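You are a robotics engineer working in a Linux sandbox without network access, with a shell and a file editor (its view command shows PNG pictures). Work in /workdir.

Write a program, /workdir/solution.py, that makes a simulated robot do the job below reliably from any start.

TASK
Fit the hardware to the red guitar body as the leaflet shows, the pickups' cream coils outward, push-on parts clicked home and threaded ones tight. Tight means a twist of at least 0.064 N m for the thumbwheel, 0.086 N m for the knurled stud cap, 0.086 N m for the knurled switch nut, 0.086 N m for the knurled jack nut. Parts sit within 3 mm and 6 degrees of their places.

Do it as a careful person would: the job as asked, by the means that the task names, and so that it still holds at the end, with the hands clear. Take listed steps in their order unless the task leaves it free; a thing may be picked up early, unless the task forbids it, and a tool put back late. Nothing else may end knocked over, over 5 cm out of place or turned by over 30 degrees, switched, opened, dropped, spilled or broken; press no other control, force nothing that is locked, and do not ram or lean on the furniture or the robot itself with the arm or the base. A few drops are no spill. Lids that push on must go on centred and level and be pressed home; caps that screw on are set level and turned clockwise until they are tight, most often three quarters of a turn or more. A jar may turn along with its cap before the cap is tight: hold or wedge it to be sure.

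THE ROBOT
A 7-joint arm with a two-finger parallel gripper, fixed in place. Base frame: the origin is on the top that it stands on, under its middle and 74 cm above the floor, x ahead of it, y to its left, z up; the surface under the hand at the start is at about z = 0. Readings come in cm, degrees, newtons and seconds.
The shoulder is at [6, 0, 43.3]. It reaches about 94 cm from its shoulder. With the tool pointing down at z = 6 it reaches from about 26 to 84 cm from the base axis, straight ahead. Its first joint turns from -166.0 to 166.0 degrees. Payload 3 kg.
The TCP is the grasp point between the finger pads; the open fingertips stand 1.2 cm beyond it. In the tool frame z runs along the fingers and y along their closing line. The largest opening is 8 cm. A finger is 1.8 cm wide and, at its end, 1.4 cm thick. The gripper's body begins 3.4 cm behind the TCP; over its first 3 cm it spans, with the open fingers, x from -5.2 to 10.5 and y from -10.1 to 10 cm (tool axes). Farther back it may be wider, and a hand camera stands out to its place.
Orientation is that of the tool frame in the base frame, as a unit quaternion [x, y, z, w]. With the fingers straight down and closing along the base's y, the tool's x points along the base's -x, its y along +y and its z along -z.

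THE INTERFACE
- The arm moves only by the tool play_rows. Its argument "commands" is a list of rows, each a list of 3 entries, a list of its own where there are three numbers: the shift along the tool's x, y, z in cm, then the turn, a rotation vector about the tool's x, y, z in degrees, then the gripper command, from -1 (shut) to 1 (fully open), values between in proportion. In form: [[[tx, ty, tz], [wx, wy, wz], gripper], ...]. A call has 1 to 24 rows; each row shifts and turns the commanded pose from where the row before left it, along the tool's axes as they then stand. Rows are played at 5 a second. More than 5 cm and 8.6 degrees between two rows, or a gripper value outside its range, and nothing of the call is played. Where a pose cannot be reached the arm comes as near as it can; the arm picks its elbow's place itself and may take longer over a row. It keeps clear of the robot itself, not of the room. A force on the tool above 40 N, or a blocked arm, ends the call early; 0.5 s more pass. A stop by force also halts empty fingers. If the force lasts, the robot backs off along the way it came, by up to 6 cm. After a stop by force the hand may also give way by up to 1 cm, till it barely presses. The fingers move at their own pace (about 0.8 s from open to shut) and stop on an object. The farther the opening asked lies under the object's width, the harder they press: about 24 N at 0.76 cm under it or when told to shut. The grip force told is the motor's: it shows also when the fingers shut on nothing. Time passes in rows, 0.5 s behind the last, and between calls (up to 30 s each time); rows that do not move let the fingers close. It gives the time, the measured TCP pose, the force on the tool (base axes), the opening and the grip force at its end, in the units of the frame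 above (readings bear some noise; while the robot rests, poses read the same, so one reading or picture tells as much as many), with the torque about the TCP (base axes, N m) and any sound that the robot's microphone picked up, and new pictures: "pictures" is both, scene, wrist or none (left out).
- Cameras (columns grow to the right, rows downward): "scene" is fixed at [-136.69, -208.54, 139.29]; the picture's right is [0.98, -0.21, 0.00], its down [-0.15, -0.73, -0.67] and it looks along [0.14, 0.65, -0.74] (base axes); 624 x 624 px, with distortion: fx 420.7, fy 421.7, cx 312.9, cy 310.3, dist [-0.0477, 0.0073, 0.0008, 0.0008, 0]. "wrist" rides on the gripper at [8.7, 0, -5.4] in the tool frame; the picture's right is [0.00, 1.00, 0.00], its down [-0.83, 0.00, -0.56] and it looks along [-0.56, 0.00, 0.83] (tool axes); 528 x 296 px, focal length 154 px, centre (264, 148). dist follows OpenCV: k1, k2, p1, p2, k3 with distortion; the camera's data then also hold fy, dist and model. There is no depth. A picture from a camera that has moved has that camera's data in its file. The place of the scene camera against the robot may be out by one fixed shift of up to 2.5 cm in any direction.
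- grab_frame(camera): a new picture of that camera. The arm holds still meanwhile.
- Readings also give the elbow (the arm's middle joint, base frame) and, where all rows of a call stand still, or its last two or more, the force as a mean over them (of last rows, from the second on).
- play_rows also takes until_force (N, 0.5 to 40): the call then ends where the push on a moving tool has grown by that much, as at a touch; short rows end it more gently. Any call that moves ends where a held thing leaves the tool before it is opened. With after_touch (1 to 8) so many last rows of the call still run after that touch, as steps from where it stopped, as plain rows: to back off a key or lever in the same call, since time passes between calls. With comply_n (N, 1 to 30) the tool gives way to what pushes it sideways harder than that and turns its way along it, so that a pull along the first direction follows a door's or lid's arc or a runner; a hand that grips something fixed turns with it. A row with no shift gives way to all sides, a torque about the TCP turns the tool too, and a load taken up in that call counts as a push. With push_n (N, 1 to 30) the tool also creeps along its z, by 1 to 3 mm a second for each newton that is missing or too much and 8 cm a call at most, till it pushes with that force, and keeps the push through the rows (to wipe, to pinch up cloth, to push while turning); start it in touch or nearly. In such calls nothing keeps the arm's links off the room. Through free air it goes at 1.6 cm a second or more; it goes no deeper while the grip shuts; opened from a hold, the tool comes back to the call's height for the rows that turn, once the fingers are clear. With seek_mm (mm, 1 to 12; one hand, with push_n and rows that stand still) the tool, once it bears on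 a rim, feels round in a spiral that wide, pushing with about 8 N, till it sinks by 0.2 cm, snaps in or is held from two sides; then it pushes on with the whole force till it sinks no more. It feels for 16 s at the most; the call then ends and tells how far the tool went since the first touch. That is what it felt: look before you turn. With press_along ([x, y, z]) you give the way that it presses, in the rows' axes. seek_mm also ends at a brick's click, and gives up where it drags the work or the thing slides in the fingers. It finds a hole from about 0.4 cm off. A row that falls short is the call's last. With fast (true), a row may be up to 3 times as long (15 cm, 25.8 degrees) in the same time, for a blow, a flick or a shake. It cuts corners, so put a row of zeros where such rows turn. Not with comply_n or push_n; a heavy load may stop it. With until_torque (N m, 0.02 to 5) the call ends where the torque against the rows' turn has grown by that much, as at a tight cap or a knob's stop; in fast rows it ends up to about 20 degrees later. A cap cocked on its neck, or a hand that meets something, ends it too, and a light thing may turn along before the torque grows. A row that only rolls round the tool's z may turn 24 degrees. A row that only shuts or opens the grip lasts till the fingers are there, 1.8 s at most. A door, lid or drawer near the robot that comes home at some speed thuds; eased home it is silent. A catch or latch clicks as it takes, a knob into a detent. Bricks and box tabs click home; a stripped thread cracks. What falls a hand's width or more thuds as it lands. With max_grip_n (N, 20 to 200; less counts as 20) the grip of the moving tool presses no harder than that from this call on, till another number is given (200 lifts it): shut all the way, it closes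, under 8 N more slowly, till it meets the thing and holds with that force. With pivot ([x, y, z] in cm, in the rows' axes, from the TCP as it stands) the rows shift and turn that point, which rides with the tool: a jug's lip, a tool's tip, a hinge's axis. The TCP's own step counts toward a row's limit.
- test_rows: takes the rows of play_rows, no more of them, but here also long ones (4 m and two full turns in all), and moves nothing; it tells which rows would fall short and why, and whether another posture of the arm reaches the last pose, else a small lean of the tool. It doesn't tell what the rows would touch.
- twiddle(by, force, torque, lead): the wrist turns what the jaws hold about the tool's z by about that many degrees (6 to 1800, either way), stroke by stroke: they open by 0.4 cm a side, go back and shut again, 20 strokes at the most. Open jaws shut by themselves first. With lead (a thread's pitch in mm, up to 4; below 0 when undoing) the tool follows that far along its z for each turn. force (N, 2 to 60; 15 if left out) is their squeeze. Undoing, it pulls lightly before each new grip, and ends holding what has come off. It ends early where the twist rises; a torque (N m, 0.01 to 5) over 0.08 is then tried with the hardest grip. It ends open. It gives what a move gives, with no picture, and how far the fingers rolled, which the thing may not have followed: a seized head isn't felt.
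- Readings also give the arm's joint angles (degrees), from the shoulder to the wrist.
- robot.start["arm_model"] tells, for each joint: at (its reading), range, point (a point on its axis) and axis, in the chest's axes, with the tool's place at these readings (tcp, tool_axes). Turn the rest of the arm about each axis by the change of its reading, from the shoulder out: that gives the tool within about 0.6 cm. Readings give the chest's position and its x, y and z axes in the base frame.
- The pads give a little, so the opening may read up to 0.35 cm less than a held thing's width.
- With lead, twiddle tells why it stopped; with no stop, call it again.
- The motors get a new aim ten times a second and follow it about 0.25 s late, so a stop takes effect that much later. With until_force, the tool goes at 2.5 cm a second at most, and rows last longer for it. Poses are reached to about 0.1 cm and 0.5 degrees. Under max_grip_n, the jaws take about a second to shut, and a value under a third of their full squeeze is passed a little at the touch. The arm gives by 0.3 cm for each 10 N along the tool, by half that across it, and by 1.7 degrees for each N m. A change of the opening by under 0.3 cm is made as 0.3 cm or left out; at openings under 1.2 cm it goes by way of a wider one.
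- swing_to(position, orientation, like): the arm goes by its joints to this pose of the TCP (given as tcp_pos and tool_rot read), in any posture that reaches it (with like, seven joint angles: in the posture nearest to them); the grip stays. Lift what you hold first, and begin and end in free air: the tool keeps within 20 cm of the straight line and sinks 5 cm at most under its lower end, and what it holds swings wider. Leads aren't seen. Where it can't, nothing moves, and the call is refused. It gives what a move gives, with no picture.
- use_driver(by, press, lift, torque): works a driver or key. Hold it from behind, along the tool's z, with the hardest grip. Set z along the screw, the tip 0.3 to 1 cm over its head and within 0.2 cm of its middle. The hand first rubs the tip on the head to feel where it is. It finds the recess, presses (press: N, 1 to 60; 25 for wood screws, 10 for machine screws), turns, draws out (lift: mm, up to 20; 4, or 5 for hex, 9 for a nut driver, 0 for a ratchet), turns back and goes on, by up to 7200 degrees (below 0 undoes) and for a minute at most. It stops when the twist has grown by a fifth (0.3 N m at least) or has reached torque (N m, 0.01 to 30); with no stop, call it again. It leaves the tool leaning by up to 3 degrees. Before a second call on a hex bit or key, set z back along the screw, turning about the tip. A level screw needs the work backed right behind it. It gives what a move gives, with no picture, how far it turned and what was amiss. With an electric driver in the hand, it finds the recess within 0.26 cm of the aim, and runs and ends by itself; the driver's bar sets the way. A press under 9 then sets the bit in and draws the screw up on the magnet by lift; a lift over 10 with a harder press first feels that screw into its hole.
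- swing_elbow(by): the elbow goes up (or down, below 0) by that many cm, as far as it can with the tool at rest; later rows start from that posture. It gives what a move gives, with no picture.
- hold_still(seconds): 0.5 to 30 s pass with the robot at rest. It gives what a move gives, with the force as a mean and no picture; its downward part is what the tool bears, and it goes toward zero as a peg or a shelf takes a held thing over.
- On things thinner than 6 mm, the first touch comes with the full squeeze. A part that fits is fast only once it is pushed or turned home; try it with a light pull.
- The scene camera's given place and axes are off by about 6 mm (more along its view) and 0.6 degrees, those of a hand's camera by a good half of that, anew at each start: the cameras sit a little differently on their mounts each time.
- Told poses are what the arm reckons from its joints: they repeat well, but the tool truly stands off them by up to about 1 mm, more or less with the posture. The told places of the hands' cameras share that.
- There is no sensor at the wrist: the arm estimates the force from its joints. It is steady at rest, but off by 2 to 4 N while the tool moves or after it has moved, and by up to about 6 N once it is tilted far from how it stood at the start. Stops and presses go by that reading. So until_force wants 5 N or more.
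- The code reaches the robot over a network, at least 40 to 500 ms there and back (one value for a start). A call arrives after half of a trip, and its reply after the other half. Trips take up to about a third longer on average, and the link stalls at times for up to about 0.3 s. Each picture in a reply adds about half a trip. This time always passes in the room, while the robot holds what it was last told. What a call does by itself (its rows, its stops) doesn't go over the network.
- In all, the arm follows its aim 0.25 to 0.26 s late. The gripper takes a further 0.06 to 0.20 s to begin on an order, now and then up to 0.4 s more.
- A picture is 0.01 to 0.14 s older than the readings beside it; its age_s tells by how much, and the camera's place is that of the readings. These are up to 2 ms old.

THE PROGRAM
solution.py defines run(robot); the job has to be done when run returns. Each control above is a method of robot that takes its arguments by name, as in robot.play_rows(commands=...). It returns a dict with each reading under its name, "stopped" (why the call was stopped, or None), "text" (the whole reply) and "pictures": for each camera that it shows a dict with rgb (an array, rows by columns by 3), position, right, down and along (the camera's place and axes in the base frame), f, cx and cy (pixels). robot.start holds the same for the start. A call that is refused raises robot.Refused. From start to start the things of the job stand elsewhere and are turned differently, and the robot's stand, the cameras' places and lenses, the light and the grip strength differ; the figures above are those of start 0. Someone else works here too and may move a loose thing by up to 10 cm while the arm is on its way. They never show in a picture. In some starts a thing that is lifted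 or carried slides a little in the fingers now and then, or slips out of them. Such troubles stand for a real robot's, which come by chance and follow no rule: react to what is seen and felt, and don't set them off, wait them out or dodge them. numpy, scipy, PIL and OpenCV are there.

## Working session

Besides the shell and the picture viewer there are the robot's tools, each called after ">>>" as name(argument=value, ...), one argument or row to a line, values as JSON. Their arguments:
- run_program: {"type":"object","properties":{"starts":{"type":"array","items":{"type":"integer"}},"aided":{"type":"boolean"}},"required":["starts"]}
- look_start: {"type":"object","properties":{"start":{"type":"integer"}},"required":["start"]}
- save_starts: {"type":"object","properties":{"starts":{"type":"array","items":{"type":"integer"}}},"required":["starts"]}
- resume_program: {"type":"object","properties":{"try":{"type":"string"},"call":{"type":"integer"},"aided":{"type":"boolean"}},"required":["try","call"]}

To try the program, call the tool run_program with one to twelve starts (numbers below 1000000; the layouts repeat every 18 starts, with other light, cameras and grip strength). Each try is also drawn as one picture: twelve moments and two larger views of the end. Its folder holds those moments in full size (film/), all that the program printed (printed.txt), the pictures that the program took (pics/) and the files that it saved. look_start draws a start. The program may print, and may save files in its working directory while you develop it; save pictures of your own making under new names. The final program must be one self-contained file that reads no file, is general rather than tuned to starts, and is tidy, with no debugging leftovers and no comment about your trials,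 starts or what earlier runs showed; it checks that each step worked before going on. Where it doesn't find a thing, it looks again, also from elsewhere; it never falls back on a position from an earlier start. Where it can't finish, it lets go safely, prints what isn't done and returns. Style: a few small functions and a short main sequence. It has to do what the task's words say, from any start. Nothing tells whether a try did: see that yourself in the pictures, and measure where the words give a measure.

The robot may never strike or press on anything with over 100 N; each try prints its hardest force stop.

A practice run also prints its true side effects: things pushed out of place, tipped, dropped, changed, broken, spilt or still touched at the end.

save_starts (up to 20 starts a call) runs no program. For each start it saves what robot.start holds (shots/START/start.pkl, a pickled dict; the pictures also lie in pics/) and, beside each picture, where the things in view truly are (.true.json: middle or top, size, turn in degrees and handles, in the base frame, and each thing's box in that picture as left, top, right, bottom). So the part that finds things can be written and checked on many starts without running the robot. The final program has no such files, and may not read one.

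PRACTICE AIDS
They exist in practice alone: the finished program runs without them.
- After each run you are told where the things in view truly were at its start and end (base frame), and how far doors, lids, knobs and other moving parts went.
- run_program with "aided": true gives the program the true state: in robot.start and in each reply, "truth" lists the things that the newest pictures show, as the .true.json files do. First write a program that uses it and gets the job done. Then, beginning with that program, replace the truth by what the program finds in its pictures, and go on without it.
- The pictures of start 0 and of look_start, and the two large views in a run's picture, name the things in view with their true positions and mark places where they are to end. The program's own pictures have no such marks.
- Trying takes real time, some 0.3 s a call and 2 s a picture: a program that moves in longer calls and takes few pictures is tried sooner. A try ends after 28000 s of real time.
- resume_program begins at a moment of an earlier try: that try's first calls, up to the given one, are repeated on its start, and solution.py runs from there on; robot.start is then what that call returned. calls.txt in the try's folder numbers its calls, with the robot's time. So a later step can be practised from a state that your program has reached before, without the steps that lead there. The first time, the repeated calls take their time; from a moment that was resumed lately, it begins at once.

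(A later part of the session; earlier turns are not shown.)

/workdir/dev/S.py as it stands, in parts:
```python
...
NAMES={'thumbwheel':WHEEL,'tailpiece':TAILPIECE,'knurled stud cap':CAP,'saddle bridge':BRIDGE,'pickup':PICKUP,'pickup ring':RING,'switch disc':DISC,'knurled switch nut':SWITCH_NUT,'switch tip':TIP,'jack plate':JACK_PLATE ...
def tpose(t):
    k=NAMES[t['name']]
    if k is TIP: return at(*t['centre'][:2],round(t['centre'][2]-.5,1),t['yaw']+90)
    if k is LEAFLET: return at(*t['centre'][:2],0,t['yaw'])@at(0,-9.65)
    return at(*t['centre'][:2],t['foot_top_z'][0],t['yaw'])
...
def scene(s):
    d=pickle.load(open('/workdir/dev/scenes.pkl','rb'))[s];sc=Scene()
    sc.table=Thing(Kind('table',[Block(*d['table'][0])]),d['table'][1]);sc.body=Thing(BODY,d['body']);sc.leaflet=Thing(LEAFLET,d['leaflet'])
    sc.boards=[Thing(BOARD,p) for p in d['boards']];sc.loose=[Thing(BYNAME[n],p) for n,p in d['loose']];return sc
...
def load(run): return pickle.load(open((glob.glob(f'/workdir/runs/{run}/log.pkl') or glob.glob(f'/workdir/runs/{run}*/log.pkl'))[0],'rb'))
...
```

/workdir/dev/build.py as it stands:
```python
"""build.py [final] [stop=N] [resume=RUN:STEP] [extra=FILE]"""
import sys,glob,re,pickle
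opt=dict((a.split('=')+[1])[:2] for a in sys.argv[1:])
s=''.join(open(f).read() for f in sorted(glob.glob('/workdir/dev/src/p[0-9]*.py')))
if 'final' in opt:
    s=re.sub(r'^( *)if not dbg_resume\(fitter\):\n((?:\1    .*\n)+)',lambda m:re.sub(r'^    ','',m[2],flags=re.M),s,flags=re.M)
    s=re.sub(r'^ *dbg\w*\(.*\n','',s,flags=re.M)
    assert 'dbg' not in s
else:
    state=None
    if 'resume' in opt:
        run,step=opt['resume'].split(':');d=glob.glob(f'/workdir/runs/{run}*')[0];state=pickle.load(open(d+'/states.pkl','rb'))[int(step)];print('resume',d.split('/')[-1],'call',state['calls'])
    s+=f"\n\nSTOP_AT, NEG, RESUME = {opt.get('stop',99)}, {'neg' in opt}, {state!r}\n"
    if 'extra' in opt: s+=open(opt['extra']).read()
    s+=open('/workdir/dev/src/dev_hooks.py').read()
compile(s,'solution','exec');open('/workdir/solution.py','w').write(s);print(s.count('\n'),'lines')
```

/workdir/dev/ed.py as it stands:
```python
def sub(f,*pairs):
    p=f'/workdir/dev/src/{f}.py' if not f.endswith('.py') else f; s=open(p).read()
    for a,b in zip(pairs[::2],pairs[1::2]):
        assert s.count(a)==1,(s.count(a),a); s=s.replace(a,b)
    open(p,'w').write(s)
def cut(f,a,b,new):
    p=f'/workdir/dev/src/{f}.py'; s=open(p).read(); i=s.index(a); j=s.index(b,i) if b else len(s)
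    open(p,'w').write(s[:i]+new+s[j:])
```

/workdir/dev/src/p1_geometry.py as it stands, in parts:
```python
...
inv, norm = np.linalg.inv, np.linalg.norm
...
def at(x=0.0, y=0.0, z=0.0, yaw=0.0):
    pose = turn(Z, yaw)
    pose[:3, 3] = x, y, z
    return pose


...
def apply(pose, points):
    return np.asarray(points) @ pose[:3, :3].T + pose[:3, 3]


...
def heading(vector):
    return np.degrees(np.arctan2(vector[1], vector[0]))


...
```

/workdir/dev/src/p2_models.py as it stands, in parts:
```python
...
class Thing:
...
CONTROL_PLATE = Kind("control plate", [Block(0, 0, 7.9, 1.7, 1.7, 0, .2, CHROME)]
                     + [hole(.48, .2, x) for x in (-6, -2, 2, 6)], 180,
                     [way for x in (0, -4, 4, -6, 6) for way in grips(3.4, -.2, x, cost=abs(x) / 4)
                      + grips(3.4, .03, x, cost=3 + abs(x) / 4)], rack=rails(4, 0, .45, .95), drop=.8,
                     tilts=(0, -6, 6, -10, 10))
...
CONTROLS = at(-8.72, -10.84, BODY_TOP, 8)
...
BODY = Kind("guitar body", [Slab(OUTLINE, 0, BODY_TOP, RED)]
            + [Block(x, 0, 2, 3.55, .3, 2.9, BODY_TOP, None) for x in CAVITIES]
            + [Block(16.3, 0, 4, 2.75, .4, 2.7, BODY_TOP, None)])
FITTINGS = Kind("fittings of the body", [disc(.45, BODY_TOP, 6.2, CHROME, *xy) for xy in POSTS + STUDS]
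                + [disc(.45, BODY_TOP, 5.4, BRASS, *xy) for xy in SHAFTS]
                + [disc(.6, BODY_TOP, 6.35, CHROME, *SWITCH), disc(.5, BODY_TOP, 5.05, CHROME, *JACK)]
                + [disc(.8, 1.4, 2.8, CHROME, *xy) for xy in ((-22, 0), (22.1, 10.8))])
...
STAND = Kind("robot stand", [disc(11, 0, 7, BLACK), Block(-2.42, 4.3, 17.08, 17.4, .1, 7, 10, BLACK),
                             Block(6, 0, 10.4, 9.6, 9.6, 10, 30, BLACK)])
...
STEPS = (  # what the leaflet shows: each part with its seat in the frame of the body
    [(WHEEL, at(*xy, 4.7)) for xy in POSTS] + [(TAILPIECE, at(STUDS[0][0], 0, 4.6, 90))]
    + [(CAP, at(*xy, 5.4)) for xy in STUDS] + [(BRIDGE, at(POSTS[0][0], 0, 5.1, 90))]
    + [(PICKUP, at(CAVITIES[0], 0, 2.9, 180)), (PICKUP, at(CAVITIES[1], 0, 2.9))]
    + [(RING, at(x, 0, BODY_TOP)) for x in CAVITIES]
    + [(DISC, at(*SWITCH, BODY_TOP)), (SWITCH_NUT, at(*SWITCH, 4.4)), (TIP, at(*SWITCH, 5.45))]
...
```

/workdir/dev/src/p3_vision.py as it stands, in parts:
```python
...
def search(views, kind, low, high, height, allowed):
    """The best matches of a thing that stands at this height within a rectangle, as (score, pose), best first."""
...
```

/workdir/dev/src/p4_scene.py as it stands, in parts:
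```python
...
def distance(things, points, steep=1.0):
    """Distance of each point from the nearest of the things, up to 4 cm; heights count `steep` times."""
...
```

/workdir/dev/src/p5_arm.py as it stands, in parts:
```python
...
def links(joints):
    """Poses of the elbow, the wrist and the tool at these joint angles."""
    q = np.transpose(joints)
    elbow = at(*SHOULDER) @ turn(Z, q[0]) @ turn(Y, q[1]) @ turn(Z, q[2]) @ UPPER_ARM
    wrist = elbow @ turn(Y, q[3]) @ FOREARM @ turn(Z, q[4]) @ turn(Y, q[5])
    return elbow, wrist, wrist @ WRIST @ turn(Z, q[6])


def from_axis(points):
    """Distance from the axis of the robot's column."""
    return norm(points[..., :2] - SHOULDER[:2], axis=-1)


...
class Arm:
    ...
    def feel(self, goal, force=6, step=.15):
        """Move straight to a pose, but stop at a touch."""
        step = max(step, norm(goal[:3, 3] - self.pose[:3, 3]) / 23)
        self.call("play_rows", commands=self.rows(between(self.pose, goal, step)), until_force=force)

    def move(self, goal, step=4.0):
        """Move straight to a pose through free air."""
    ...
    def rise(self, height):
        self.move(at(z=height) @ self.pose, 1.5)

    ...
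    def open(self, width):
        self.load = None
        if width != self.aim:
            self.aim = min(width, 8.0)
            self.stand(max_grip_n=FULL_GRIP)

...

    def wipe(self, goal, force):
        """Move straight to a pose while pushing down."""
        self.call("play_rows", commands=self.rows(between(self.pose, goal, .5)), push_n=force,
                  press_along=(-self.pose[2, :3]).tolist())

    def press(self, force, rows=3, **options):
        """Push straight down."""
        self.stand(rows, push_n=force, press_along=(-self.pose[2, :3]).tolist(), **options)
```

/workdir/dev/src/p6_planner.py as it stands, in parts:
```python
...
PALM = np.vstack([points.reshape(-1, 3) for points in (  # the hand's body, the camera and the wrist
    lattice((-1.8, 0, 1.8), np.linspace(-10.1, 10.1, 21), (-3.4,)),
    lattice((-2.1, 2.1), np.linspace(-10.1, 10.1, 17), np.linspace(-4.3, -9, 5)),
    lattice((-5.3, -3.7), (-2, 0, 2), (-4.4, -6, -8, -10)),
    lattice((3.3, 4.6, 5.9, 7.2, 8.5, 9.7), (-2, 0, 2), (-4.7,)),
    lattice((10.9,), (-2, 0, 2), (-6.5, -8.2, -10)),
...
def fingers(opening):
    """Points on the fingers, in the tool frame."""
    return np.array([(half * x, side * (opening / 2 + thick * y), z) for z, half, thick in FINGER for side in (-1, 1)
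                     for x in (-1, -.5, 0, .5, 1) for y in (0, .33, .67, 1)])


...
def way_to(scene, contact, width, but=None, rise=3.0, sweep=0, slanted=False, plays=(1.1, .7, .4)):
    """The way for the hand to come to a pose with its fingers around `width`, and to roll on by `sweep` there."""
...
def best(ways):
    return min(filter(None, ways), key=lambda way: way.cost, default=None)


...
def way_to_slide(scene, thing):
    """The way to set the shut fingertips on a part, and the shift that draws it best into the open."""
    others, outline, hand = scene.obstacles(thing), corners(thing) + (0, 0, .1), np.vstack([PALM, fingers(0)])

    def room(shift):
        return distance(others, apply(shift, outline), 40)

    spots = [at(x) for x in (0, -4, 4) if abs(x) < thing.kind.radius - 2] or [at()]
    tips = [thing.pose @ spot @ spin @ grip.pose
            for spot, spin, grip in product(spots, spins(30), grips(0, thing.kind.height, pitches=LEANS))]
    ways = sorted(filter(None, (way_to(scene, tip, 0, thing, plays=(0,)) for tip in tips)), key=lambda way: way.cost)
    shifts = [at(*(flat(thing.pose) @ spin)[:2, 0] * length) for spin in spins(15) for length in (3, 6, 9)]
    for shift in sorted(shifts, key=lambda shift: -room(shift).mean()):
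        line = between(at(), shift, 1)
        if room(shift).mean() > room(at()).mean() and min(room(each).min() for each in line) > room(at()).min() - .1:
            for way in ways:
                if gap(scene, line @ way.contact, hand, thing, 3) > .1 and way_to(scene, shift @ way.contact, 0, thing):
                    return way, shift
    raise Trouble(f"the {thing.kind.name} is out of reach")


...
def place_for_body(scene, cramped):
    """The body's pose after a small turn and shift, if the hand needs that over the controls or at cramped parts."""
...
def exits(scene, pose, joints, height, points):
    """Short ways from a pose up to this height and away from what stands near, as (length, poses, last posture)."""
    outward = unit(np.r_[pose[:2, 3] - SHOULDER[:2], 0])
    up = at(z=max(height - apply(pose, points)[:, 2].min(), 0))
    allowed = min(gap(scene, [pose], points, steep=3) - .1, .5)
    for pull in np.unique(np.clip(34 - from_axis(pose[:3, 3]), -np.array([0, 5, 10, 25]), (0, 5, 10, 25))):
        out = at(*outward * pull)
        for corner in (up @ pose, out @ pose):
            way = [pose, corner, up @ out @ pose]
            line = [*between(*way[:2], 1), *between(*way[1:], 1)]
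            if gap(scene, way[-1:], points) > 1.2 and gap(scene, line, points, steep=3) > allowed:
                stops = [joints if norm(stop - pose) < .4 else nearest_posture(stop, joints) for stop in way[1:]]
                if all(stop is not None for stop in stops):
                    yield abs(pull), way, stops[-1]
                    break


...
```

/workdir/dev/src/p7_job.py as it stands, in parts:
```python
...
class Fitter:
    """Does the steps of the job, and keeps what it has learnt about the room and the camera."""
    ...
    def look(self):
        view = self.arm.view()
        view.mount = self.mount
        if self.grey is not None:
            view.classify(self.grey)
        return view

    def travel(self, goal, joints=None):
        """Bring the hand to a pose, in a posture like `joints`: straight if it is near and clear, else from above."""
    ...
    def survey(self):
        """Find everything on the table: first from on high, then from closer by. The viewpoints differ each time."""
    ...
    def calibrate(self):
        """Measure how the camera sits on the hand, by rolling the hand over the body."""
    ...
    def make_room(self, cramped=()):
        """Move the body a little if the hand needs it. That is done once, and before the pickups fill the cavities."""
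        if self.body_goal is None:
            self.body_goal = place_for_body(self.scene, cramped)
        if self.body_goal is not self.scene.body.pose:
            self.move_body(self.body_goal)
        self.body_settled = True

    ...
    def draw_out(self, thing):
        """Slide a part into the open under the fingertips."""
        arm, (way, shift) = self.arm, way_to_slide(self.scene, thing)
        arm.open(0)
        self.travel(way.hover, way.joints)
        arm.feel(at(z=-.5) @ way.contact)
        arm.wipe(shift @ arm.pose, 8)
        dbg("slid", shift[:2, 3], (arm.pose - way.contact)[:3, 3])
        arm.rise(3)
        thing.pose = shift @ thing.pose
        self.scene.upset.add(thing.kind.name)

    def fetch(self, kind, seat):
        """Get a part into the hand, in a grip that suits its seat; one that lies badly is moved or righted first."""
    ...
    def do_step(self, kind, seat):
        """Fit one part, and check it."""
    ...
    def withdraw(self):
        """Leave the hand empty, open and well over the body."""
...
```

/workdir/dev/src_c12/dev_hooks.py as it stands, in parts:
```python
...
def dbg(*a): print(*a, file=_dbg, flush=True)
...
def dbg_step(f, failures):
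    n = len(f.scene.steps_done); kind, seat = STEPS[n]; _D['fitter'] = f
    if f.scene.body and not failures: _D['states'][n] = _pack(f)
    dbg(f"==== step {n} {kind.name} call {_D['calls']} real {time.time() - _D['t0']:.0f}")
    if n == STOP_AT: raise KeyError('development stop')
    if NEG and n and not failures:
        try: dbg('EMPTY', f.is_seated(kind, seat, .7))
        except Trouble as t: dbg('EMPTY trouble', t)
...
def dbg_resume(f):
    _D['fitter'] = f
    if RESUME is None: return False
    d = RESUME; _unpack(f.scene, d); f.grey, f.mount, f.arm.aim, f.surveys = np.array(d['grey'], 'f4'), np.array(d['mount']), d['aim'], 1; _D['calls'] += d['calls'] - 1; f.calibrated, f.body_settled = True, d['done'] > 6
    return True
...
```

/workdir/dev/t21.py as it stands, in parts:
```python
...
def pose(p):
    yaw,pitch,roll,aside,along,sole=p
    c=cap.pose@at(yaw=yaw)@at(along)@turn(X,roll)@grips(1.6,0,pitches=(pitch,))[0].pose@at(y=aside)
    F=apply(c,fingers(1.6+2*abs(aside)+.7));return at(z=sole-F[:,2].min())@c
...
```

```bash
cd /workdir/dev; cat > x_slide.py <<'E'
# lab: body move, control plate dropped beside the tail, slide, (tilted) placing
STEPS[:] = STEPS[15:17]
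def run(robot):
    f = Fitter(robot); done = f.scene.steps_done; dbg_resume(f); arm, sc = f.arm, f.scene
    f.survey(); f.calibrate()
    goal = place_for_body(sc, ())
    if goal is not sc.body.pose:
        f.body_goal = goal @ at(yaw=4)
    f.make_room()
    way = f.fetch(CONTROL_PLATE, CONTROLS); sl = BODY.blocks[0]
    for i in (262, 275, 250, 287):
        o = sl.outline[i] + sl.outward[i] * 2.1
        poses = [sc.body.pose @ at(*o, 4.9, heading(sl.outward[i]) + s) @ inv(arm.load.pose) for s in (90, -90)]
        w = best(way_to(sc, p, 3.4) for p in poses)
        if w: break
    f.travel(w.hover, w.joints); arm.move(w.contact); arm.open(w.opening); arm.rise(3); dbg('DROPPED', i)
    f.failures = 1
    while len(done) < 2 and f.failures < 4:
        try:
            dbg_step(f, f.failures); f.do_step(*STEPS[len(done)]); f.failures = 0
        except Trouble as t: dbg('TROUBLE', t); print(t); f.failures += 1
    f.withdraw(); f.look()
E
python build.py extra=x_slide.py
```

```text
1909 lines
```

>>> run_program(
  starts=[88,83,70],
  aided=true,
)

```text
start 88: the program ran to its end; ended at 616 s after 346 calls; force stops 2, the hardest at 40 N; side effects: none; picture: runs/050_start88/film.png
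truly, at the start (base frame, cm): guitar body middle [31.0, -9.0, 3.2], turned -90.0 degrees; pickup middle [15.7, -37.4, 1.2], turned -97.0 degrees; pickup middle [24.7, -61.7, 1.2], turned -9.0 degrees; control plate middle [44.5, 24.2, 1.8], turned -94.0 degrees; jack plate middle [38.1, 20.2, 1.8], turned -94.0 degrees; pickup ring middle [41.9, -42.5, 2.1], turned 13.0 degrees; pickup ring middle [47.6, -41.2, 2.1], turned 13.0 degrees; knurled switch nut middle [35.3, -39.9, 2.0], turned -77.0 degrees; leaflet middle [60.3, -1.5, 13.3], turned -88.0 degrees; parts board middle [42.3, -42.4, 1.1], turned -77.0 degrees
truly, at the end (base frame, cm): guitar body middle [30.4, -12.1, 3.2], turned -115.0 degrees; pickup middle [15.7, -37.4, 1.2], turned -97.0 degrees; pickup middle [24.7, -61.7, 1.2], turned -9.0 degrees; tailpiece middle [24.7, 41.1, 0.7], turned -118.0 degrees; control plate middle [19.6, 21.0, 0.1], turned -149.0 degrees; switch disc middle [38.7, 28.2, 1.8], turned -94.0 degrees; jack plate middle [38.1, 20.2, 1.8], turned -94.0 degrees; pickup ring middle [41.9, -42.5, 2.1], turned 13.0 degrees; pickup ring middle [47.6, -41.2, 2.1], turned 13.0 degrees; thumbwheel middle [33.3, 30.0, 1.9], turned -94.0 degrees; knurled stud cap middle [19.4, 23.9, 0.6], turned -142.0 degrees; thumbwheel middle [33.0, 25.1, 1.9], turned -94.0 degrees; knurled stud cap middle [20.2, 25.2, 0.6], turned -60.0 degrees; volume knob middle [4.3, -19.6, 0.7], turned -72.0 degrees; tone knob middle [10.7, -30.7, 0.7], turned 30.0 degrees; volume knob middle [27.8, -43.5, 0.7], turned -9.0 degrees
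the arm has no clear way
the arm has no clear way
the arm has no clear way

start 83: the program ran to its end; ended at 679 s after 480 calls; force stops 0; side effects: none; picture: runs/050_start83/film.png
truly, at the start (base frame, cm): guitar body middle [33.2, 15.8, 3.2], turned -91.0 degrees; pickup middle [24.2, -23.5, 1.2], turned -140.0 degrees; pickup middle [38.5, -32.4, 1.2], turned 46.0 degrees; control plate middle [44.7, 53.8, 1.8], turned -102.0 degrees; pickup ring middle [45.3, -16.7, 2.1], turned -4.0 degrees; pickup ring middle [51.2, -17.2, 2.1], turned -4.0 degrees; leaflet middle [61.7, 22.0, 13.3], turned -91.0 degrees; parts board middle [45.7, -16.8, 1.1], turned -94.0 degrees
truly, at the end (base frame, cm): guitar body middle [33.2, 15.8, 3.2], turned -91.0 degrees; pickup middle [24.2, -23.5, 1.2], turned -140.0 degrees; pickup middle [38.5, -32.4, 1.2], turned 46.0 degrees; tailpiece middle [12.5, 56.4, 0.7], turned -179.0 degrees; saddle bridge middle [22.4, 62.3, 0.7], turned -164.0 degrees; control plate middle [22.5, 24.7, 4.3], turned 97.0 degrees; switch disc middle [39.5, 58.4, 1.8], turned -102.0 degrees; jack plate middle [37.9, 50.6, 1.8], turned -102.0 degrees; pickup ring middle [45.3, -16.7, 2.1], turned -4.0 degrees; pickup ring middle [51.2, -17.2, 2.1], turned -4.0 degrees; thumbwheel middle [34.5, 61.0, 1.9], turned -102.0 degrees; knurled stud cap middle [26.7, 47.5, 0.6], turned 169.0 degrees; thumbwheel middle [33.4, 56.1, 1.9], turned -102.0 degrees; knurled stud cap middle [22.4, 44.8, 0.6], turned -149.0 degrees; volume knob middle [19.6, -9.8, 0.7], turned -27.0 degrees; tone knob middle [21.8, 30.7, 5.3], turned 92.0 degrees
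something is in the way of the fingers
something is in the way of the fingers

start 70: the program ran to its end; ended at 882 s after 590 calls; force stops 3, the hardest at 40 N; side effects: none; picture: runs/050_start70/film.png
truly, at the start (base frame, cm): guitar body middle [31.0, -9.0, 3.2], turned -90.0 degrees; pickup middle [15.7, -37.4, 1.2], turned -97.0 degrees; pickup middle [24.7, -61.7, 1.2], turned -9.0 degrees; control plate middle [44.5, 24.2, 1.8], turned -94.0 degrees; switch disc middle [38.7, 28.2, 1.8], turned -94.0 degrees; jack plate middle [38.1, 20.2, 1.8], turned -94.0 degrees; pickup ring middle [41.9, -42.5, 2.1], turned 13.0 degrees; pickup ring middle [47.6, -41.2, 2.1], turned 13.0 degrees; parts board middle [39.0, 24.6, 1.1], turned -94.0 degrees; leaflet middle [60.3, -1.5, 13.3], turned -88.0 degrees
truly, at the end (base frame, cm): guitar body middle [30.2, -11.3, 3.2], turned -115.0 degrees; pickup middle [15.7, -37.4, 1.2], turned -97.0 degrees; pickup middle [24.7, -61.7, 1.2], turned -9.0 degrees; tailpiece middle [24.7, 41.1, 0.7], turned -118.0 degrees; control plate middle [22.0, 16.0, 0.1], turned 170.0 degrees; switch disc middle [38.7, 28.2, 1.8], turned -94.0 degrees; jack plate middle [38.1, 20.2, 1.8], turned -94.0 degrees; pickup ring middle [41.9, -42.5, 2.1], turned 13.0 degrees; pickup ring middle [47.6, -41.2, 2.1], turned 13.0 degrees; thumbwheel middle [33.3, 30.0, 1.9], turned -94.0 degrees; knurled stud cap middle [22.4, 18.4, 0.6], turned -108.0 degrees; thumbwheel middle [33.0, 25.1, 1.9], turned -94.0 degrees; knurled stud cap middle [20.9, 22.2, 0.6], turned -23.0 degrees; volume knob middle [4.3, -19.6, 0.7], turned -72.0 degrees; tone knob middle [10.7, -30.7, 0.7], turned 30.0 degrees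; volume knob middle [27.8, -43.5, 0.7], turned -9.0 degrees
the control plate slipped out of the fingers
something is in the way of the fingers
the fingers closed on 4.7 cm instead of 3.4 cm
```

```bash
cd /workdir/dev; for s in 88 83 70; do echo "--- $s"; grep -v "^  \.\|^found\|^$" /workdir/runs/050_start$s/dbg.txt | awk '/body to go/{print} /DROPPED/{p=1} p' | grep -v "^seated\|^body \[\|^survey\|^aslant"| cut -c1-165 | head -40; done; for s in 88 83 70; do echo "--- $s"; grep -B4 -A1 "^slid" /workdir/runs/050_start$s/dbg.txt | cut -c1-220 | head -14; done
```

```text
--- 88
body to go [ 1.08 -1.5 ] -22.010388433757434
body to go [-0.18 -0.15] -0.712400982213375
DROPPED 262
==== step 0 control plate call 127 real 245
again control plate 5 1.07 support 0.43 moved [-0.03  0.11  0.  ]  | off [-0.02  0.01] foot 0.00 yaw -0.2 tilt 0
slid [-8.96  0.82] [-5.48  0.58  0.12]
again control plate 5 1.13 support 0.54 moved [ 6.2  -0.47  0.  ]  | off [ 0.01 -0.04] foot 0.00 yaw 0.1 tilt 0
slid [-8.46  3.06] [-8.45  3.07  0.06]
again control plate 5 1.24 support 0.5 moved [ 0.55 -0.26  0.  ]  | off [-0.01 -0.03] foot 0.00 yaw -0.0 tilt 0
slid [-4.08  8.02] [-4.03  8.12  0.04]
again control plate 5 0.92 support 0.53 moved [ 1.41 -3.09  0.  ]  | off [0.02 0.  ] foot 0.00 yaw 0.2 tilt 0
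again control plate 1 1.0 support 0.59 moved [-0.03  0.02  0.  ]  | off [-0.02  0.03] foot 0.00 yaw 0.1 tilt 0
plan control plate 17.5 True [24.72 24.12  1.23] [-0. -0. -1.] 4.5
again control plate 1 0.9 support 0.49 moved [-0.03  0.02  0.  ]  | off [-0.05  0.05] foot 0.00 yaw 0.1 tilt 0
held 1 [-0.01  0.02 -0.  ] [-0.    0.    0.18] support 0.48 | off [-0.04  0.03] foot -0.02 yaw -0.3 tilt 0
TROUBLE the arm has no clear way
==== step 0 control plate call 337 real 611
TROUBLE the arm has no clear way
==== step 0 control plate call 337 real 611
TROUBLE the arm has no clear way
real 635 cpu 62
--- 83
DROPPED 262
==== step 0 control plate call 94 real 138
again control plate 5 1.35 support 0.66 moved [ 0.12 -0.17  0.  ]  | off [ 0.02 -0.07] foot 0.00 yaw -0.2 tilt 0
slid [-8.64  2.52] [-8.54  2.54  0.05]
again control plate 5 1.56 support 0.63 moved [ 0.63 -0.04  0.  ]  | off [ 0.11 -0.09] foot 0.00 yaw 0.1 tilt 0
again control plate 1 1.81 support 0.83 moved [-0.04 -0.01  0.  ]  | off [ 0.07 -0.1 ] foot 0.00 yaw 0.1 tilt 0
plan control plate 11.4 True [24.36 42.11  1.23] [-0. -0. -1.] 4.5
again control plate 1 1.68 support 0.78 moved [0.03 0.02 0.  ]  | off [ 0.09 -0.08] foot 0.00 yaw 0.1 tilt 0
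TROUBLE something is in the way of the fingers
==== step 0 control plate call 221 real 337
again control plate 5 1.65 support 0.72 moved [0.09 0.12 0.  ]  | off [ 0.09 -0.08] foot 0.00 yaw 0.1 tilt 0
again control plate 1 1.63 support 0.75 moved [0.01 0.01 0.  ]  | off [ 0.1  -0.06] foot 0.00 yaw 0.1 tilt 0
plan control plate 11.4 True [24.39 42.14  1.23] [ 0.  0. -1.] 4.5
again control plate 1 1.56 support 0.71 moved [0.03 0.   0.  ]  | off [ 0.13 -0.06] foot 0.00 yaw 0.1 tilt 0
TROUBLE something is in the way of the fingers
==== step 0 control plate call 317 real 474
again control plate 5 1.64 support 0.72 moved [0.09 0.11 0.  ]  | off [ 0.09 -0.08] foot 0.00 yaw 0.1 tilt 0
again control plate 1 1.61 support 0.74 moved [0.02 0.   0.  ]  | off [ 0.11 -0.08] foot 0.00 yaw 0.1 tilt 0
plan control plate 11.9 True [26.35 42.58  1.23] [ 0.  0. -1.] 4.5
again control plate 1 1.5 support 0.67 moved [ 0.02 -0.    0.  ]  | off [ 0.13 -0.08] foot 0.00 yaw 0.1 tilt 0
held 1 [-0.    0.05  0.  ] [-0.   -0.   -0.36] support 0.48 | off [ 0.13 -0.07] foot -0.02 yaw 0.1 tilt 0
held 3 [ 0.05 -0.04  0.08] [-0.    0.62  0.19] support 0.62 | off [0.03 0.03] foot 0.13 yaw -0.2 tilt 0
touch control plate True False [ 0.06  0.02 -0.  ]
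pressed 0 [ 0.05  0.02 -0.01]
check
==== step 1 cream knob call 436 real 647
again cream knob 1 1.63 support 0.62 moved [0.12 0.06 0.  ]  | off [ 0.02 -0.04] foot 0.00 yaw -0.0 tilt 0
plan cream knob 6.7 True [  5.22 -19.74   1.9 ] [ 0.  0. -1.] 3.5
again cream knob 1 1.49 support 0.59 moved [-0.02 -0.02  0.  ]  | off [ 0.   -0.06] foot 0.00 yaw -0.0 tilt 0
held 1 [-0.06  0.03  0.  ] [ 0. -0. -0.] support 0.59 | off [0.   0.02] foot 0.00 yaw -0.0 tilt 0
held 3 [ 0.02 -0.02  0.08] [-0.    0.62 -0.  ] support 0.51 | off [ 0.04 -0.02] foot 0.04 yaw -0.0 tilt 0
touch cream knob True False [0.03 0.05 0.59]
sought [-0.01  0.01 -0.16]
click touch [ 0.03 -0.06  0.05]
click 14.0 1 [ 0.03 -0.06  0.05]
check
real 720 cpu 82
--- 70
body to go [ 0.97 -1.48] -22.043674720395956
body to go [ 0.49 -0.07] -1.7413841637312608
body to go [0.33 0.01] 0.12244660586308033
DROPPED 262
==== step 0 control plate call 131 real 227
again control plate 5 1.16 support 0.46 moved [ 0.11 -0.15  0.  ]  | off [0.13 0.05] foot 0.00 yaw 0.2 tilt 0
slid [-8.99  0.44] [-8.97  0.44  0.03]
again control plate 5 1.4 support 0.57 moved [0.92 0.03 0.  ]  | off [0.06 0.11] foot 0.00 yaw -0.6 tilt 0
slid [-7.58  4.85] [-1.51  0.98  0.05]
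again control plate 5 1.33 support 0.69 moved [ 6.58 -4.22  0.  ]  | off [0.06 0.13] foot 0.00 yaw 0.0 tilt 0
again control plate 1 1.24 support 0.69 moved [ 0.06 -0.08  0.  ]  | off [0.12 0.05] foot 0.00 yaw 0.0 tilt 0
plan control plate 21.5 True [20.32 14.79  1.23] [-0.  0. -1.] 4.1
again control plate 1 1.07 support 0.57 moved [-0.01  0.    0.  ]  | off [0.11 0.05] foot 0.00 yaw -0.0 tilt 0
held 1 [-0.02 -0.01  0.  ] [0.   0.   0.08] support 0.4 | off [0.09 0.04] foot -0.01 yaw -0.0 tilt 0
TROUBLE the control plate slipped out of the fingers
==== step 0 control plate call 320 real 521
again control plate 5 1.48 support 0.66 moved [-0.03  0.08  0.  ]  | off [0.1  0.08] foot 0.00 yaw -0.3 tilt 0
slid [-5.25  7.31] [-0.63  0.78  0.07]
again control plate 5 1.33 support 0.68 moved [ 4.93 -6.84  0.  ]  | off [0.08 0.14] foot 0.00 yaw 0.2 tilt 0
again control plate 1 1.16 support 0.66 moved [ 0.07 -0.05  0.  ]  | off [0.16 0.07] foot 0.00 yaw 0.1 tilt 0
plan control plate 5.3 False [21.96 14.87  1.22] [-0.  0. -1.] 4.1
again control plate 1 1.02 support 0.63 moved [ 0.   -0.03  0.  ]  | off [0.16 0.04] foot 0.00 yaw 0.1 tilt 0
TROUBLE something is in the way of the fingers
==== step 0 control plate call 466 real 720
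again control plate 5 1.37 support 0.62 moved [0.11 0.11 0.  ]  | off [0.13 0.11] foot 0.00 yaw 0.0 tilt 0
again control plate 1 1.1 support 0.61 moved [ 0.04 -0.05  0.  ]  | off [0.17 0.05] foot 0.00 yaw 0.1 tilt 0
plan control plate 7.0 False [22.26 16.73  1.22] [-0.  0. -1.] 7.9
again control plate 1 0.98 support 0.56 moved [-0.02 -0.01  0.  ]  | off [0.15 0.04] foot 0.00 yaw 0.1 tilt 0
TROUBLE the fingers closed on 4.7 cm instead of 3.4 cm
real 878 cpu 102
--- 88
  . 226 t382.9 swing_to   [33.01 12.89  9.91] F [1.5, -1.4, 0.8] w 0.0 g 19.3 q [  5  20  13 158 -44  19   8]  stops so far: 1, the hardest at 40 N
  . 227 t384.2 play_rows 2  [33.01 12.88  4.53] F [2.0, -1.2, 1.0] w 0.0 g 19.5 q [ 12  32   4 152 -55  14  18]  stops so far: 1, the hardest at 40 N
  . 228 t389.5 play_rows 23 {'until_force': 6} [33.01 12.96  1.64] F [1.6, -0.8, 1.2] w 0.0 g 19.0 q [ 17  38   0 148 -59  10  22] stopped in row 22: the force on the tool changed by as much as was asked; the commanded p
  . 229 t392.7 play_rows 18 {'push_n': 8} [27.51 13.5   1.71] F [1.0, -2.3, 0.6] w 0.03 g 0.0 q [ 29  39  -7 152 -68   3  36] stopped in row 13: the force on the tool passed its limit at 40 N (the readings are from after
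slid [-8.96  0.82] [-5.48  0.58  0.12]
  . 230 t394.0 play_rows 3  [27.5  13.47  4.62] F [0.7, -1.0, -0.5] w 0.0 g 0.1 q [ 24  31  -2 157 -62   7  30]  stops so far: 2, the hardest at 40 N
--
  . 263 t457.4 swing_to   [34.2  13.03 10.01] F [0.9, -0.5, -0.8] w 0.0 g 17.4 q [ 28  21   1 152 -48  34  -8]  stops so far: 2, the hardest at 40 N
  . 264 t458.6 play_rows 2  [34.17 12.95  4.68] F [0.9, -1.2, 0.9] w 0.0 g 17.7 q [ 30  32  -1 147 -54  29   0]  stops so far: 2, the hardest at 40 N
  . 265 t463.9 play_rows 24 {'until_force': 6} [34.18 12.91  1.74] F [1.4, -0.5, 1.5] w 0.0 g 17.5 q [ 31  38  -2 143 -57  27   2] stopped in row 22: the force on the tool changed by as much as was asked; the commanded p
  . 266 t468.4 play_rows 19 {'push_n': 8} [25.75 16.05  1.75] F [4.4, -3.5, 3.5] w 0.0 g 17.8 q [ 39  38   1 149 -57  26  14]  stops so far: 2, the hardest at 40 N
slid [-8.46  3.06] [-8.45  3.07  0.06]
  . 267 t469.8 play_rows 3  [25.72 16.    4.44] F [0.6, -0.6, -0.7] w 0.0 g 17.8 q [ 37  32   3 153 -54  28  10]  stops so far: 2, the hardest at 40 N
--
--- 83
  . 181 t245.2 swing_to   [28.52 38.88  9.95] F [-5.0, -3.2, -0.1] w 0.0 g 19.5 q [ 65  40   3 115 -28  67 -13]  
  . 182 t246.2 play_rows 2  [28.5  38.9   4.75] F [-4.8, -3.0, 1.3] w 0.0 g 19.8 q [ 65  47   3 111 -29  63 -11]  
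  . 183 t251.3 play_rows 24 {'until_force': 6} [28.5  38.76  1.74] F [-3.6, -2.5, 2.2] w 0.0 g 19.5 q [ 65  52   2 109 -30  61 -10] stopped in row 23: the force on the tool changed by as much as was asked; the commanded 
  . 184 t255.5 play_rows 18 {'push_n': 8} [19.95 41.41  1.73] F [0.3, -4.7, 7.4] w 0.0 g 19.3 q [ 70  52   7 108 -27  64  -4]  
slid [-8.64  2.52] [-8.54  2.54  0.05]
  . 185 t256.7 play_rows 3  [19.88 41.28  4.46] F [-3.6, -3.5, -0.4] w 0.0 g 19.6 q [ 69  48   8 111 -26  65  -5]  
--- 70
  . 233 t341.5 swing_to   [37.33 13.47 10.  ] F [-0.1, -0.9, -0.5] w 0.0 g 32.4 q [ 27  23   1 148 -48  35 -11]  
  . 234 t342.4 play_rows 2  [37.26 13.54  4.67] F [0.4, -0.2, -1.6] w 0.0 g 32.5 q [ 29  34  -1 143 -53  31  -5]  
  . 235 t347.5 play_rows 24 {'until_force': 6} [37.27 13.43  1.73] F [-0.1, -1.6, -0.4] w 0.0 g 33.1 q [ 30  39  -2 140 -56  28  -2] stopped in row 23: the force on the tool changed by as much as was asked; the commanded
  . 236 t351.7 play_rows 18 {'push_n': 8} [28.36 13.94  1.72] F [3.9, -1.5, 8.3] w 0.0 g 32.3 q [ 38  38  -2 149 -61  24  11]  
slid [-8.99  0.44] [-8.97  0.44  0.03]
  . 237 t352.9 play_rows 3  [28.31 13.87  4.49] F [-0.5, 0.5, -1.4] w 0.0 g 32.6 q [ 36  32  -1 152 -58  26   7]  
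--
  . 270 t407.2 swing_to   [29.26 13.93  9.97] F [-0.8, -1.8, -1.2] w 0.0 g 31.5 q [  3  19  17 161 -51  18  16]  
  . 271 t408.2 play_rows 2  [29.24 13.94  4.5 ] F [0.8, -0.7, 0.2] w 0.0 g 31.7 q [ 13  32   6 154 -67  13  30]  
  . 272 t413.2 play_rows 23 {'until_force': 6} [29.34 13.97  1.64] F [1.3, -1.4, -1.3] w 0.0 g 31.8 q [ 17  39   2 149 -73  11  36] stopped in row 22: the force on the tool changed by as much as was asked; the commanded 
  . 273 t414.7 play_rows 19 {'push_n': 8} [27.75 14.92  1.64] F [0.6, -1.6, -1.0] w 0.45 g 0.0 q [ 19  39   2 150 -75  10  40] stopped in row 6: the force on the tool passed its limit at 40 N (the readings are from after
slid [-7.58  4.85] [-1.51  0.98  0.05]
  . 274 t415.9 play_rows 3  [27.79 14.87  4.62] F [0.5, -1.4, -1.5] w 0.0 g 0.1 q [ 15  32   6 155 -68  13  33]  stops so far: 1, the hardest at 40 N
--
```

```bash
cd /workdir/dev; grep -B5 -m1 "TROUBLE some" /workdir/runs/050_start83/dbg.txt | cut -c1-230; grep -n "stops so far: 1," /workdir/runs/050_start88/dbg.txt | head -1 | cut -c1-260;  grep -n "passed its limit" /workdir/runs/050_start{88,70}/dbg.txt | cut -c1-190; cat > t50.py <<'E'
from t44 import *
for r,call,tcp in (('050_start88',229,(27.51,13.5,1.71)),('050_start70',273,(27.75,14.92,1.64))):
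    L=load(r);l=[l for l in L if l['call']<call][-1]
    import re
    ln=[x for x in open(f'/workdir/runs/{r}/dbg.txt') if x.startswith(f'  . {call} ')][0]
    q=np.array(re.search(r'q \[(.*?)\]',ln)[1].split(),float);T=links(q)[2];T[:3,3]=tcp
    print(r,'z',T[:3,2].round(2),'x',T[:3,0].round(2),'y',T[:3,1].round(2))
    things=dict(body=Thing(BODY,l['body']),fit=Thing(FITTINGS,l['body']),stand=Thing(STAND,at()))
    for t in l['truth']:
        if t['name'] in('parts board','knurled stud cap','thumbwheel','jack plate','knurled jack nut','switch disc'): things[t['name']+str(t['centre'])]=Thing(NAMES[t['name']],tpose(t))
    for n,t in things.items():
        a,b=distance([t],apply(T,PALM)),distance([t],apply(T,fingers(0)))
        if min(a.min(),b.min())<1.5: print('  ',n,round(a.min(),2),PALM[a.argmin()],round(b.min(),2))
    print([ (t['centre'],t['yaw']) for t in l['truth'] if t['name']=='control plate'])
E
python t50.py
```

```text
  . 217 t305.2 play_rows 1  [24.41 42.19  4.27] F [-0.5, -0.6, -0.8] w 4.45 g 0.1 q [  67   39    0  137    0    3 -127]  
  . 218 t305.9 play_rows 1  [24.3  42.11  4.23] F [-0.5, 0.5, -0.8] w 4.45 g 0.0 q [  66   38    0  137    0    4 -127]  
  . 219 t307.8 play_rows 8 {'until_force': 8} [24.37 42.11  2.51] F [-1.2, -0.2, -0.2] w 4.45 g 0.0 q [  66   42    0  135    0    2 -126] stopped in row 7: the force on the tool changed by as much as was asked; the commanded pose
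  . 220 t308.9 play_rows 4 {'until_force': 8} [24.38 42.14  2.5 ] F [1.0, -0.1, 0.4] w 4.45 g 0.0 q [  66   42    0  135    0    2 -126] stopped in row 3: the force on the tool changed by as much as was asked; the commanded pose n
  . 221 t309.9 play_rows 2  [24.34 42.04  4.19] F [0.4, 0.3, -1.6] w 4.45 g 0.0 q [  66   39    0  137    0    3 -126]  
TROUBLE something is in the way of the fingers
70:  . 88 t156.8 play_rows 24  [ 27.94 -13.74   4.44] F [-0.8, -0.1, 3.5] w 6.21 g 24.7 q [ -62   36   12  149 -128    9  -83] stopped in row 13: the force on the tool passed its limit at 40 N (the readings are from after the stop); the  stops so far: 1, the h
/workdir/runs/050_start88/dbg.txt:70:  . 88 t156.8 play_rows 24  [ 27.94 -13.74   4.44] F [-0.8, -0.1, 3.5] w 6.21 g 24.7 q [ -62   36   12  149 -128    9  -83] stopped in row 13: the force 
/workdir/runs/050_start88/dbg.txt:227:  . 229 t392.7 play_rows 18 {'push_n': 8} [27.51 13.5   1.71] F [1.0, -2.3, 0.6] w 0.03 g 0.0 q [ 29  39  -7 152 -68   3  36] stopped in row 13: the for
/workdir/runs/050_start70/dbg.txt:243:  . 273 t414.7 play_rows 19 {'push_n': 8} [27.75 14.92  1.64] F [0.6, -1.6, -1.0] w 0.45 g 0.0 q [ 19  39   2 150 -75  10  40] stopped in row 6: the for
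/workdir/runs/050_start70/dbg.txt:411:  . 425 t644.4 play_rows 19 {'push_n': 8} [25.52 14.62  1.66] F [-0.7, 0.1, -1.0] w 0.61 g 0.0 q [  16   39    4  151  -81   10 -127] stopped in row 4: 
/workdir/runs/050_start70/dbg.txt:587:  . 582 t871.5 play_rows 3 {'max_grip_n': 200} [22.23 16.79  1.26] F [0.4, -0.3, -1.7] w 7.94 g 0.0 q [   1   45   20  150 -133   20  -19] stopped in ro
050_start88 z [-0.14 -0.2  -0.97] x [-0.55 -0.8   0.24] y [-0.82  0.57  0.  ]
   body 0.34 [ -1.8 -10.1  -3.4] 0.19
[([33.0, 12.9, 0.1], 175.0)]
050_start70 z [-0.13 -0.21 -0.97] x [-0.54 -0.81  0.25] y [-0.83  0.55 -0.  ]
   body 0.75 [ 0.   -7.07 -3.4 ] 1.05
[([25.2, 14.0, 0.1], 178.0)]
```

```bash
cd /workdir/dev; cat > e.py <<'E'
from ed import *
cut('p5_arm','    def wipe(','    def press(','')
sub('p7_job','''        arm.wipe(shift @ arm.pose, 8)
''','''        arm.press(8)
        start = arm.pose
        arm.feel(shift @ start, 15, .4)
''','''        arm.rise(3)
        thing.pose = shift @ thing.pose
''','''        thing.pose = at(*(arm.pose - start)[:2, 3]) @ thing.pose
        arm.rise(3)
''')
sub('p6_planner','''    for pull in np.unique(np.clip(34 - from_axis(pose[:3, 3]), -np.array([0, 5, 10, 25]), (0, 5, 10, 25))):
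''','''    to_easy_reach = np.clip(34 - from_axis(pose[:3, 3]), (0, -5, -10, -25), (0, 5, 10, 25))
    for pull in np.unique([*to_easy_reach, 10]):
''','''hand, thing, 3) > .1 and way_to''','''hand, thing, 3) > .3 and way_to''')
E
python e.py; sed -i 's/^STEPS\[:\] = .*/STEPS[:] = STEPS[15:17] + STEPS[:15] + STEPS[17:]/' x_slide.py; python build.py extra=x_slide.py
```

```text
1907 lines
```

>>> run_program(
  starts=[88,70],
  aided=true,
)

```text
start 88: the program ran to its end; ended at 1098 s after 596 calls; force stops 3, the hardest at 40 N; side effects: none; picture: runs/051_start88/film.png
truly, at the start (base frame, cm): guitar body middle [31.0, -9.0, 3.2], turned -90.0 degrees; pickup middle [15.7, -37.4, 1.2], turned -97.0 degrees; pickup middle [24.7, -61.7, 1.2], turned -9.0 degrees; control plate middle [44.5, 24.2, 1.8], turned -94.0 degrees; jack plate middle [38.1, 20.2, 1.8], turned -94.0 degrees; pickup ring middle [41.9, -42.5, 2.1], turned 13.0 degrees; pickup ring middle [47.6, -41.2, 2.1], turned 13.0 degrees; knurled switch nut middle [35.3, -39.9, 2.0], turned -77.0 degrees; leaflet middle [60.3, -1.5, 13.3], turned -88.0 degrees; parts board middle [42.3, -42.4, 1.1], turned -77.0 degrees
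truly, at the end (base frame, cm): guitar body middle [29.8, -9.8, 3.2], turned -111.0 degrees; pickup middle [15.7, -37.4, 1.2], turned -97.0 degrees; pickup middle [24.7, -61.7, 1.2], turned -9.0 degrees; tailpiece middle [24.7, 41.1, 0.7], turned -118.0 degrees; control plate middle [37.8, 14.2, 0.1], turned 177.0 degrees; switch disc middle [38.7, 28.2, 1.8], turned -94.0 degrees; jack plate middle [38.1, 20.2, 1.8], turned -94.0 degrees; pickup ring middle [41.9, -42.5, 2.1], turned 13.0 degrees; pickup ring middle [47.6, -41.2, 2.1], turned 13.0 degrees; thumbwheel middle [33.3, 30.0, 1.9], turned -94.0 degrees; knurled stud cap middle [22.2, 16.9, 0.6], turned -104.0 degrees; thumbwheel middle [33.0, 25.1, 1.9], turned -94.0 degrees; knurled stud cap middle [20.9, 22.2, 0.6], turned -23.0 degrees; volume knob middle [4.3, -19.6, 0.7], turned -72.0 degrees; tone knob middle [10.7, -30.7, 0.7], turned 30.0 degrees; volume knob middle [27.8, -43.5, 0.7], turned -9.0 degrees
the control plate is out of reach
the control plate is out of reach
the fingers closed on 3.1 cm instead of 3.4 cm

start 70: the program ran to its end; ended at 214 s after 129 calls; force stops 1, the hardest at 40 N; side effects: none; picture: runs/051_start70/film.png
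truly, at the start (base frame, cm): guitar body middle [31.0, -9.0, 3.2], turned -90.0 degrees; pickup middle [15.7, -37.4, 1.2], turned -97.0 degrees; pickup middle [24.7, -61.7, 1.2], turned -9.0 degrees; control plate middle [44.5, 24.2, 1.8], turned -94.0 degrees; switch disc middle [38.7, 28.2, 1.8], turned -94.0 degrees; jack plate middle [38.1, 20.2, 1.8], turned -94.0 degrees; pickup ring middle [41.9, -42.5, 2.1], turned 13.0 degrees; pickup ring middle [47.6, -41.2, 2.1], turned 13.0 degrees; parts board middle [39.0, 24.6, 1.1], turned -94.0 degrees; leaflet middle [60.3, -1.5, 13.3], turned -88.0 degrees
truly, at the end (base frame, cm): guitar body middle [29.5, -10.0, 3.2], turned -112.0 degrees; pickup middle [15.7, -37.4, 1.2], turned -97.0 degrees; pickup middle [24.7, -61.7, 1.2], turned -9.0 degrees; tailpiece middle [24.7, 41.1, 0.7], turned -118.0 degrees; control plate middle [44.3, 25.0, 1.8], turned -91.0 degrees; switch disc middle [38.7, 28.2, 1.8], turned -94.0 degrees; jack plate middle [38.1, 20.2, 1.8], turned -94.0 degrees; pickup ring middle [41.9, -42.5, 2.1], turned 13.0 degrees; pickup ring middle [47.6, -41.2, 2.1], turned 13.0 degrees; thumbwheel middle [33.3, 30.0, 1.9], turned -94.0 degrees; thumbwheel middle [33.0, 25.1, 1.9], turned -94.0 degrees; knurled jack nut middle [32.6, 20.1, 2.0], turned -94.0 degrees; parts board middle [39.0, 24.6, 1.1], turned -94.0 degrees; leaflet middle [60.3, -1.5, 13.3], turned -88.0 degrees
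rm.move(w.contact); arm.open(w.opening); arm.rise(3); dbg('DROPPED', i)
    ~~~~~~~~^^^^^^^^^^^^^^^^^^^
  File "solution.py", line 1420, in travel
    arm.follow(leave)
    ~~~~~~~~~~^^^^^^^
  File "solution.py", line 1022, in follow
    self.move(pose)
    ~~~~~~~~~^^^^^^
  File "solution.py", line 1012, in move
    self.call("play_rows", commands=rows[first:first + 24])
    ~~~~~~~~~^^^^^^^^^^^^^^^^^^^^^^^^^^^^^^^^^^^^^^^^^^^^^^
  File "solution.py", line 989, in call
    raise Trouble(f"the {name} slipped out of the fingers")
<run_path>.Trouble: the control plate slipped out of the fingers
```

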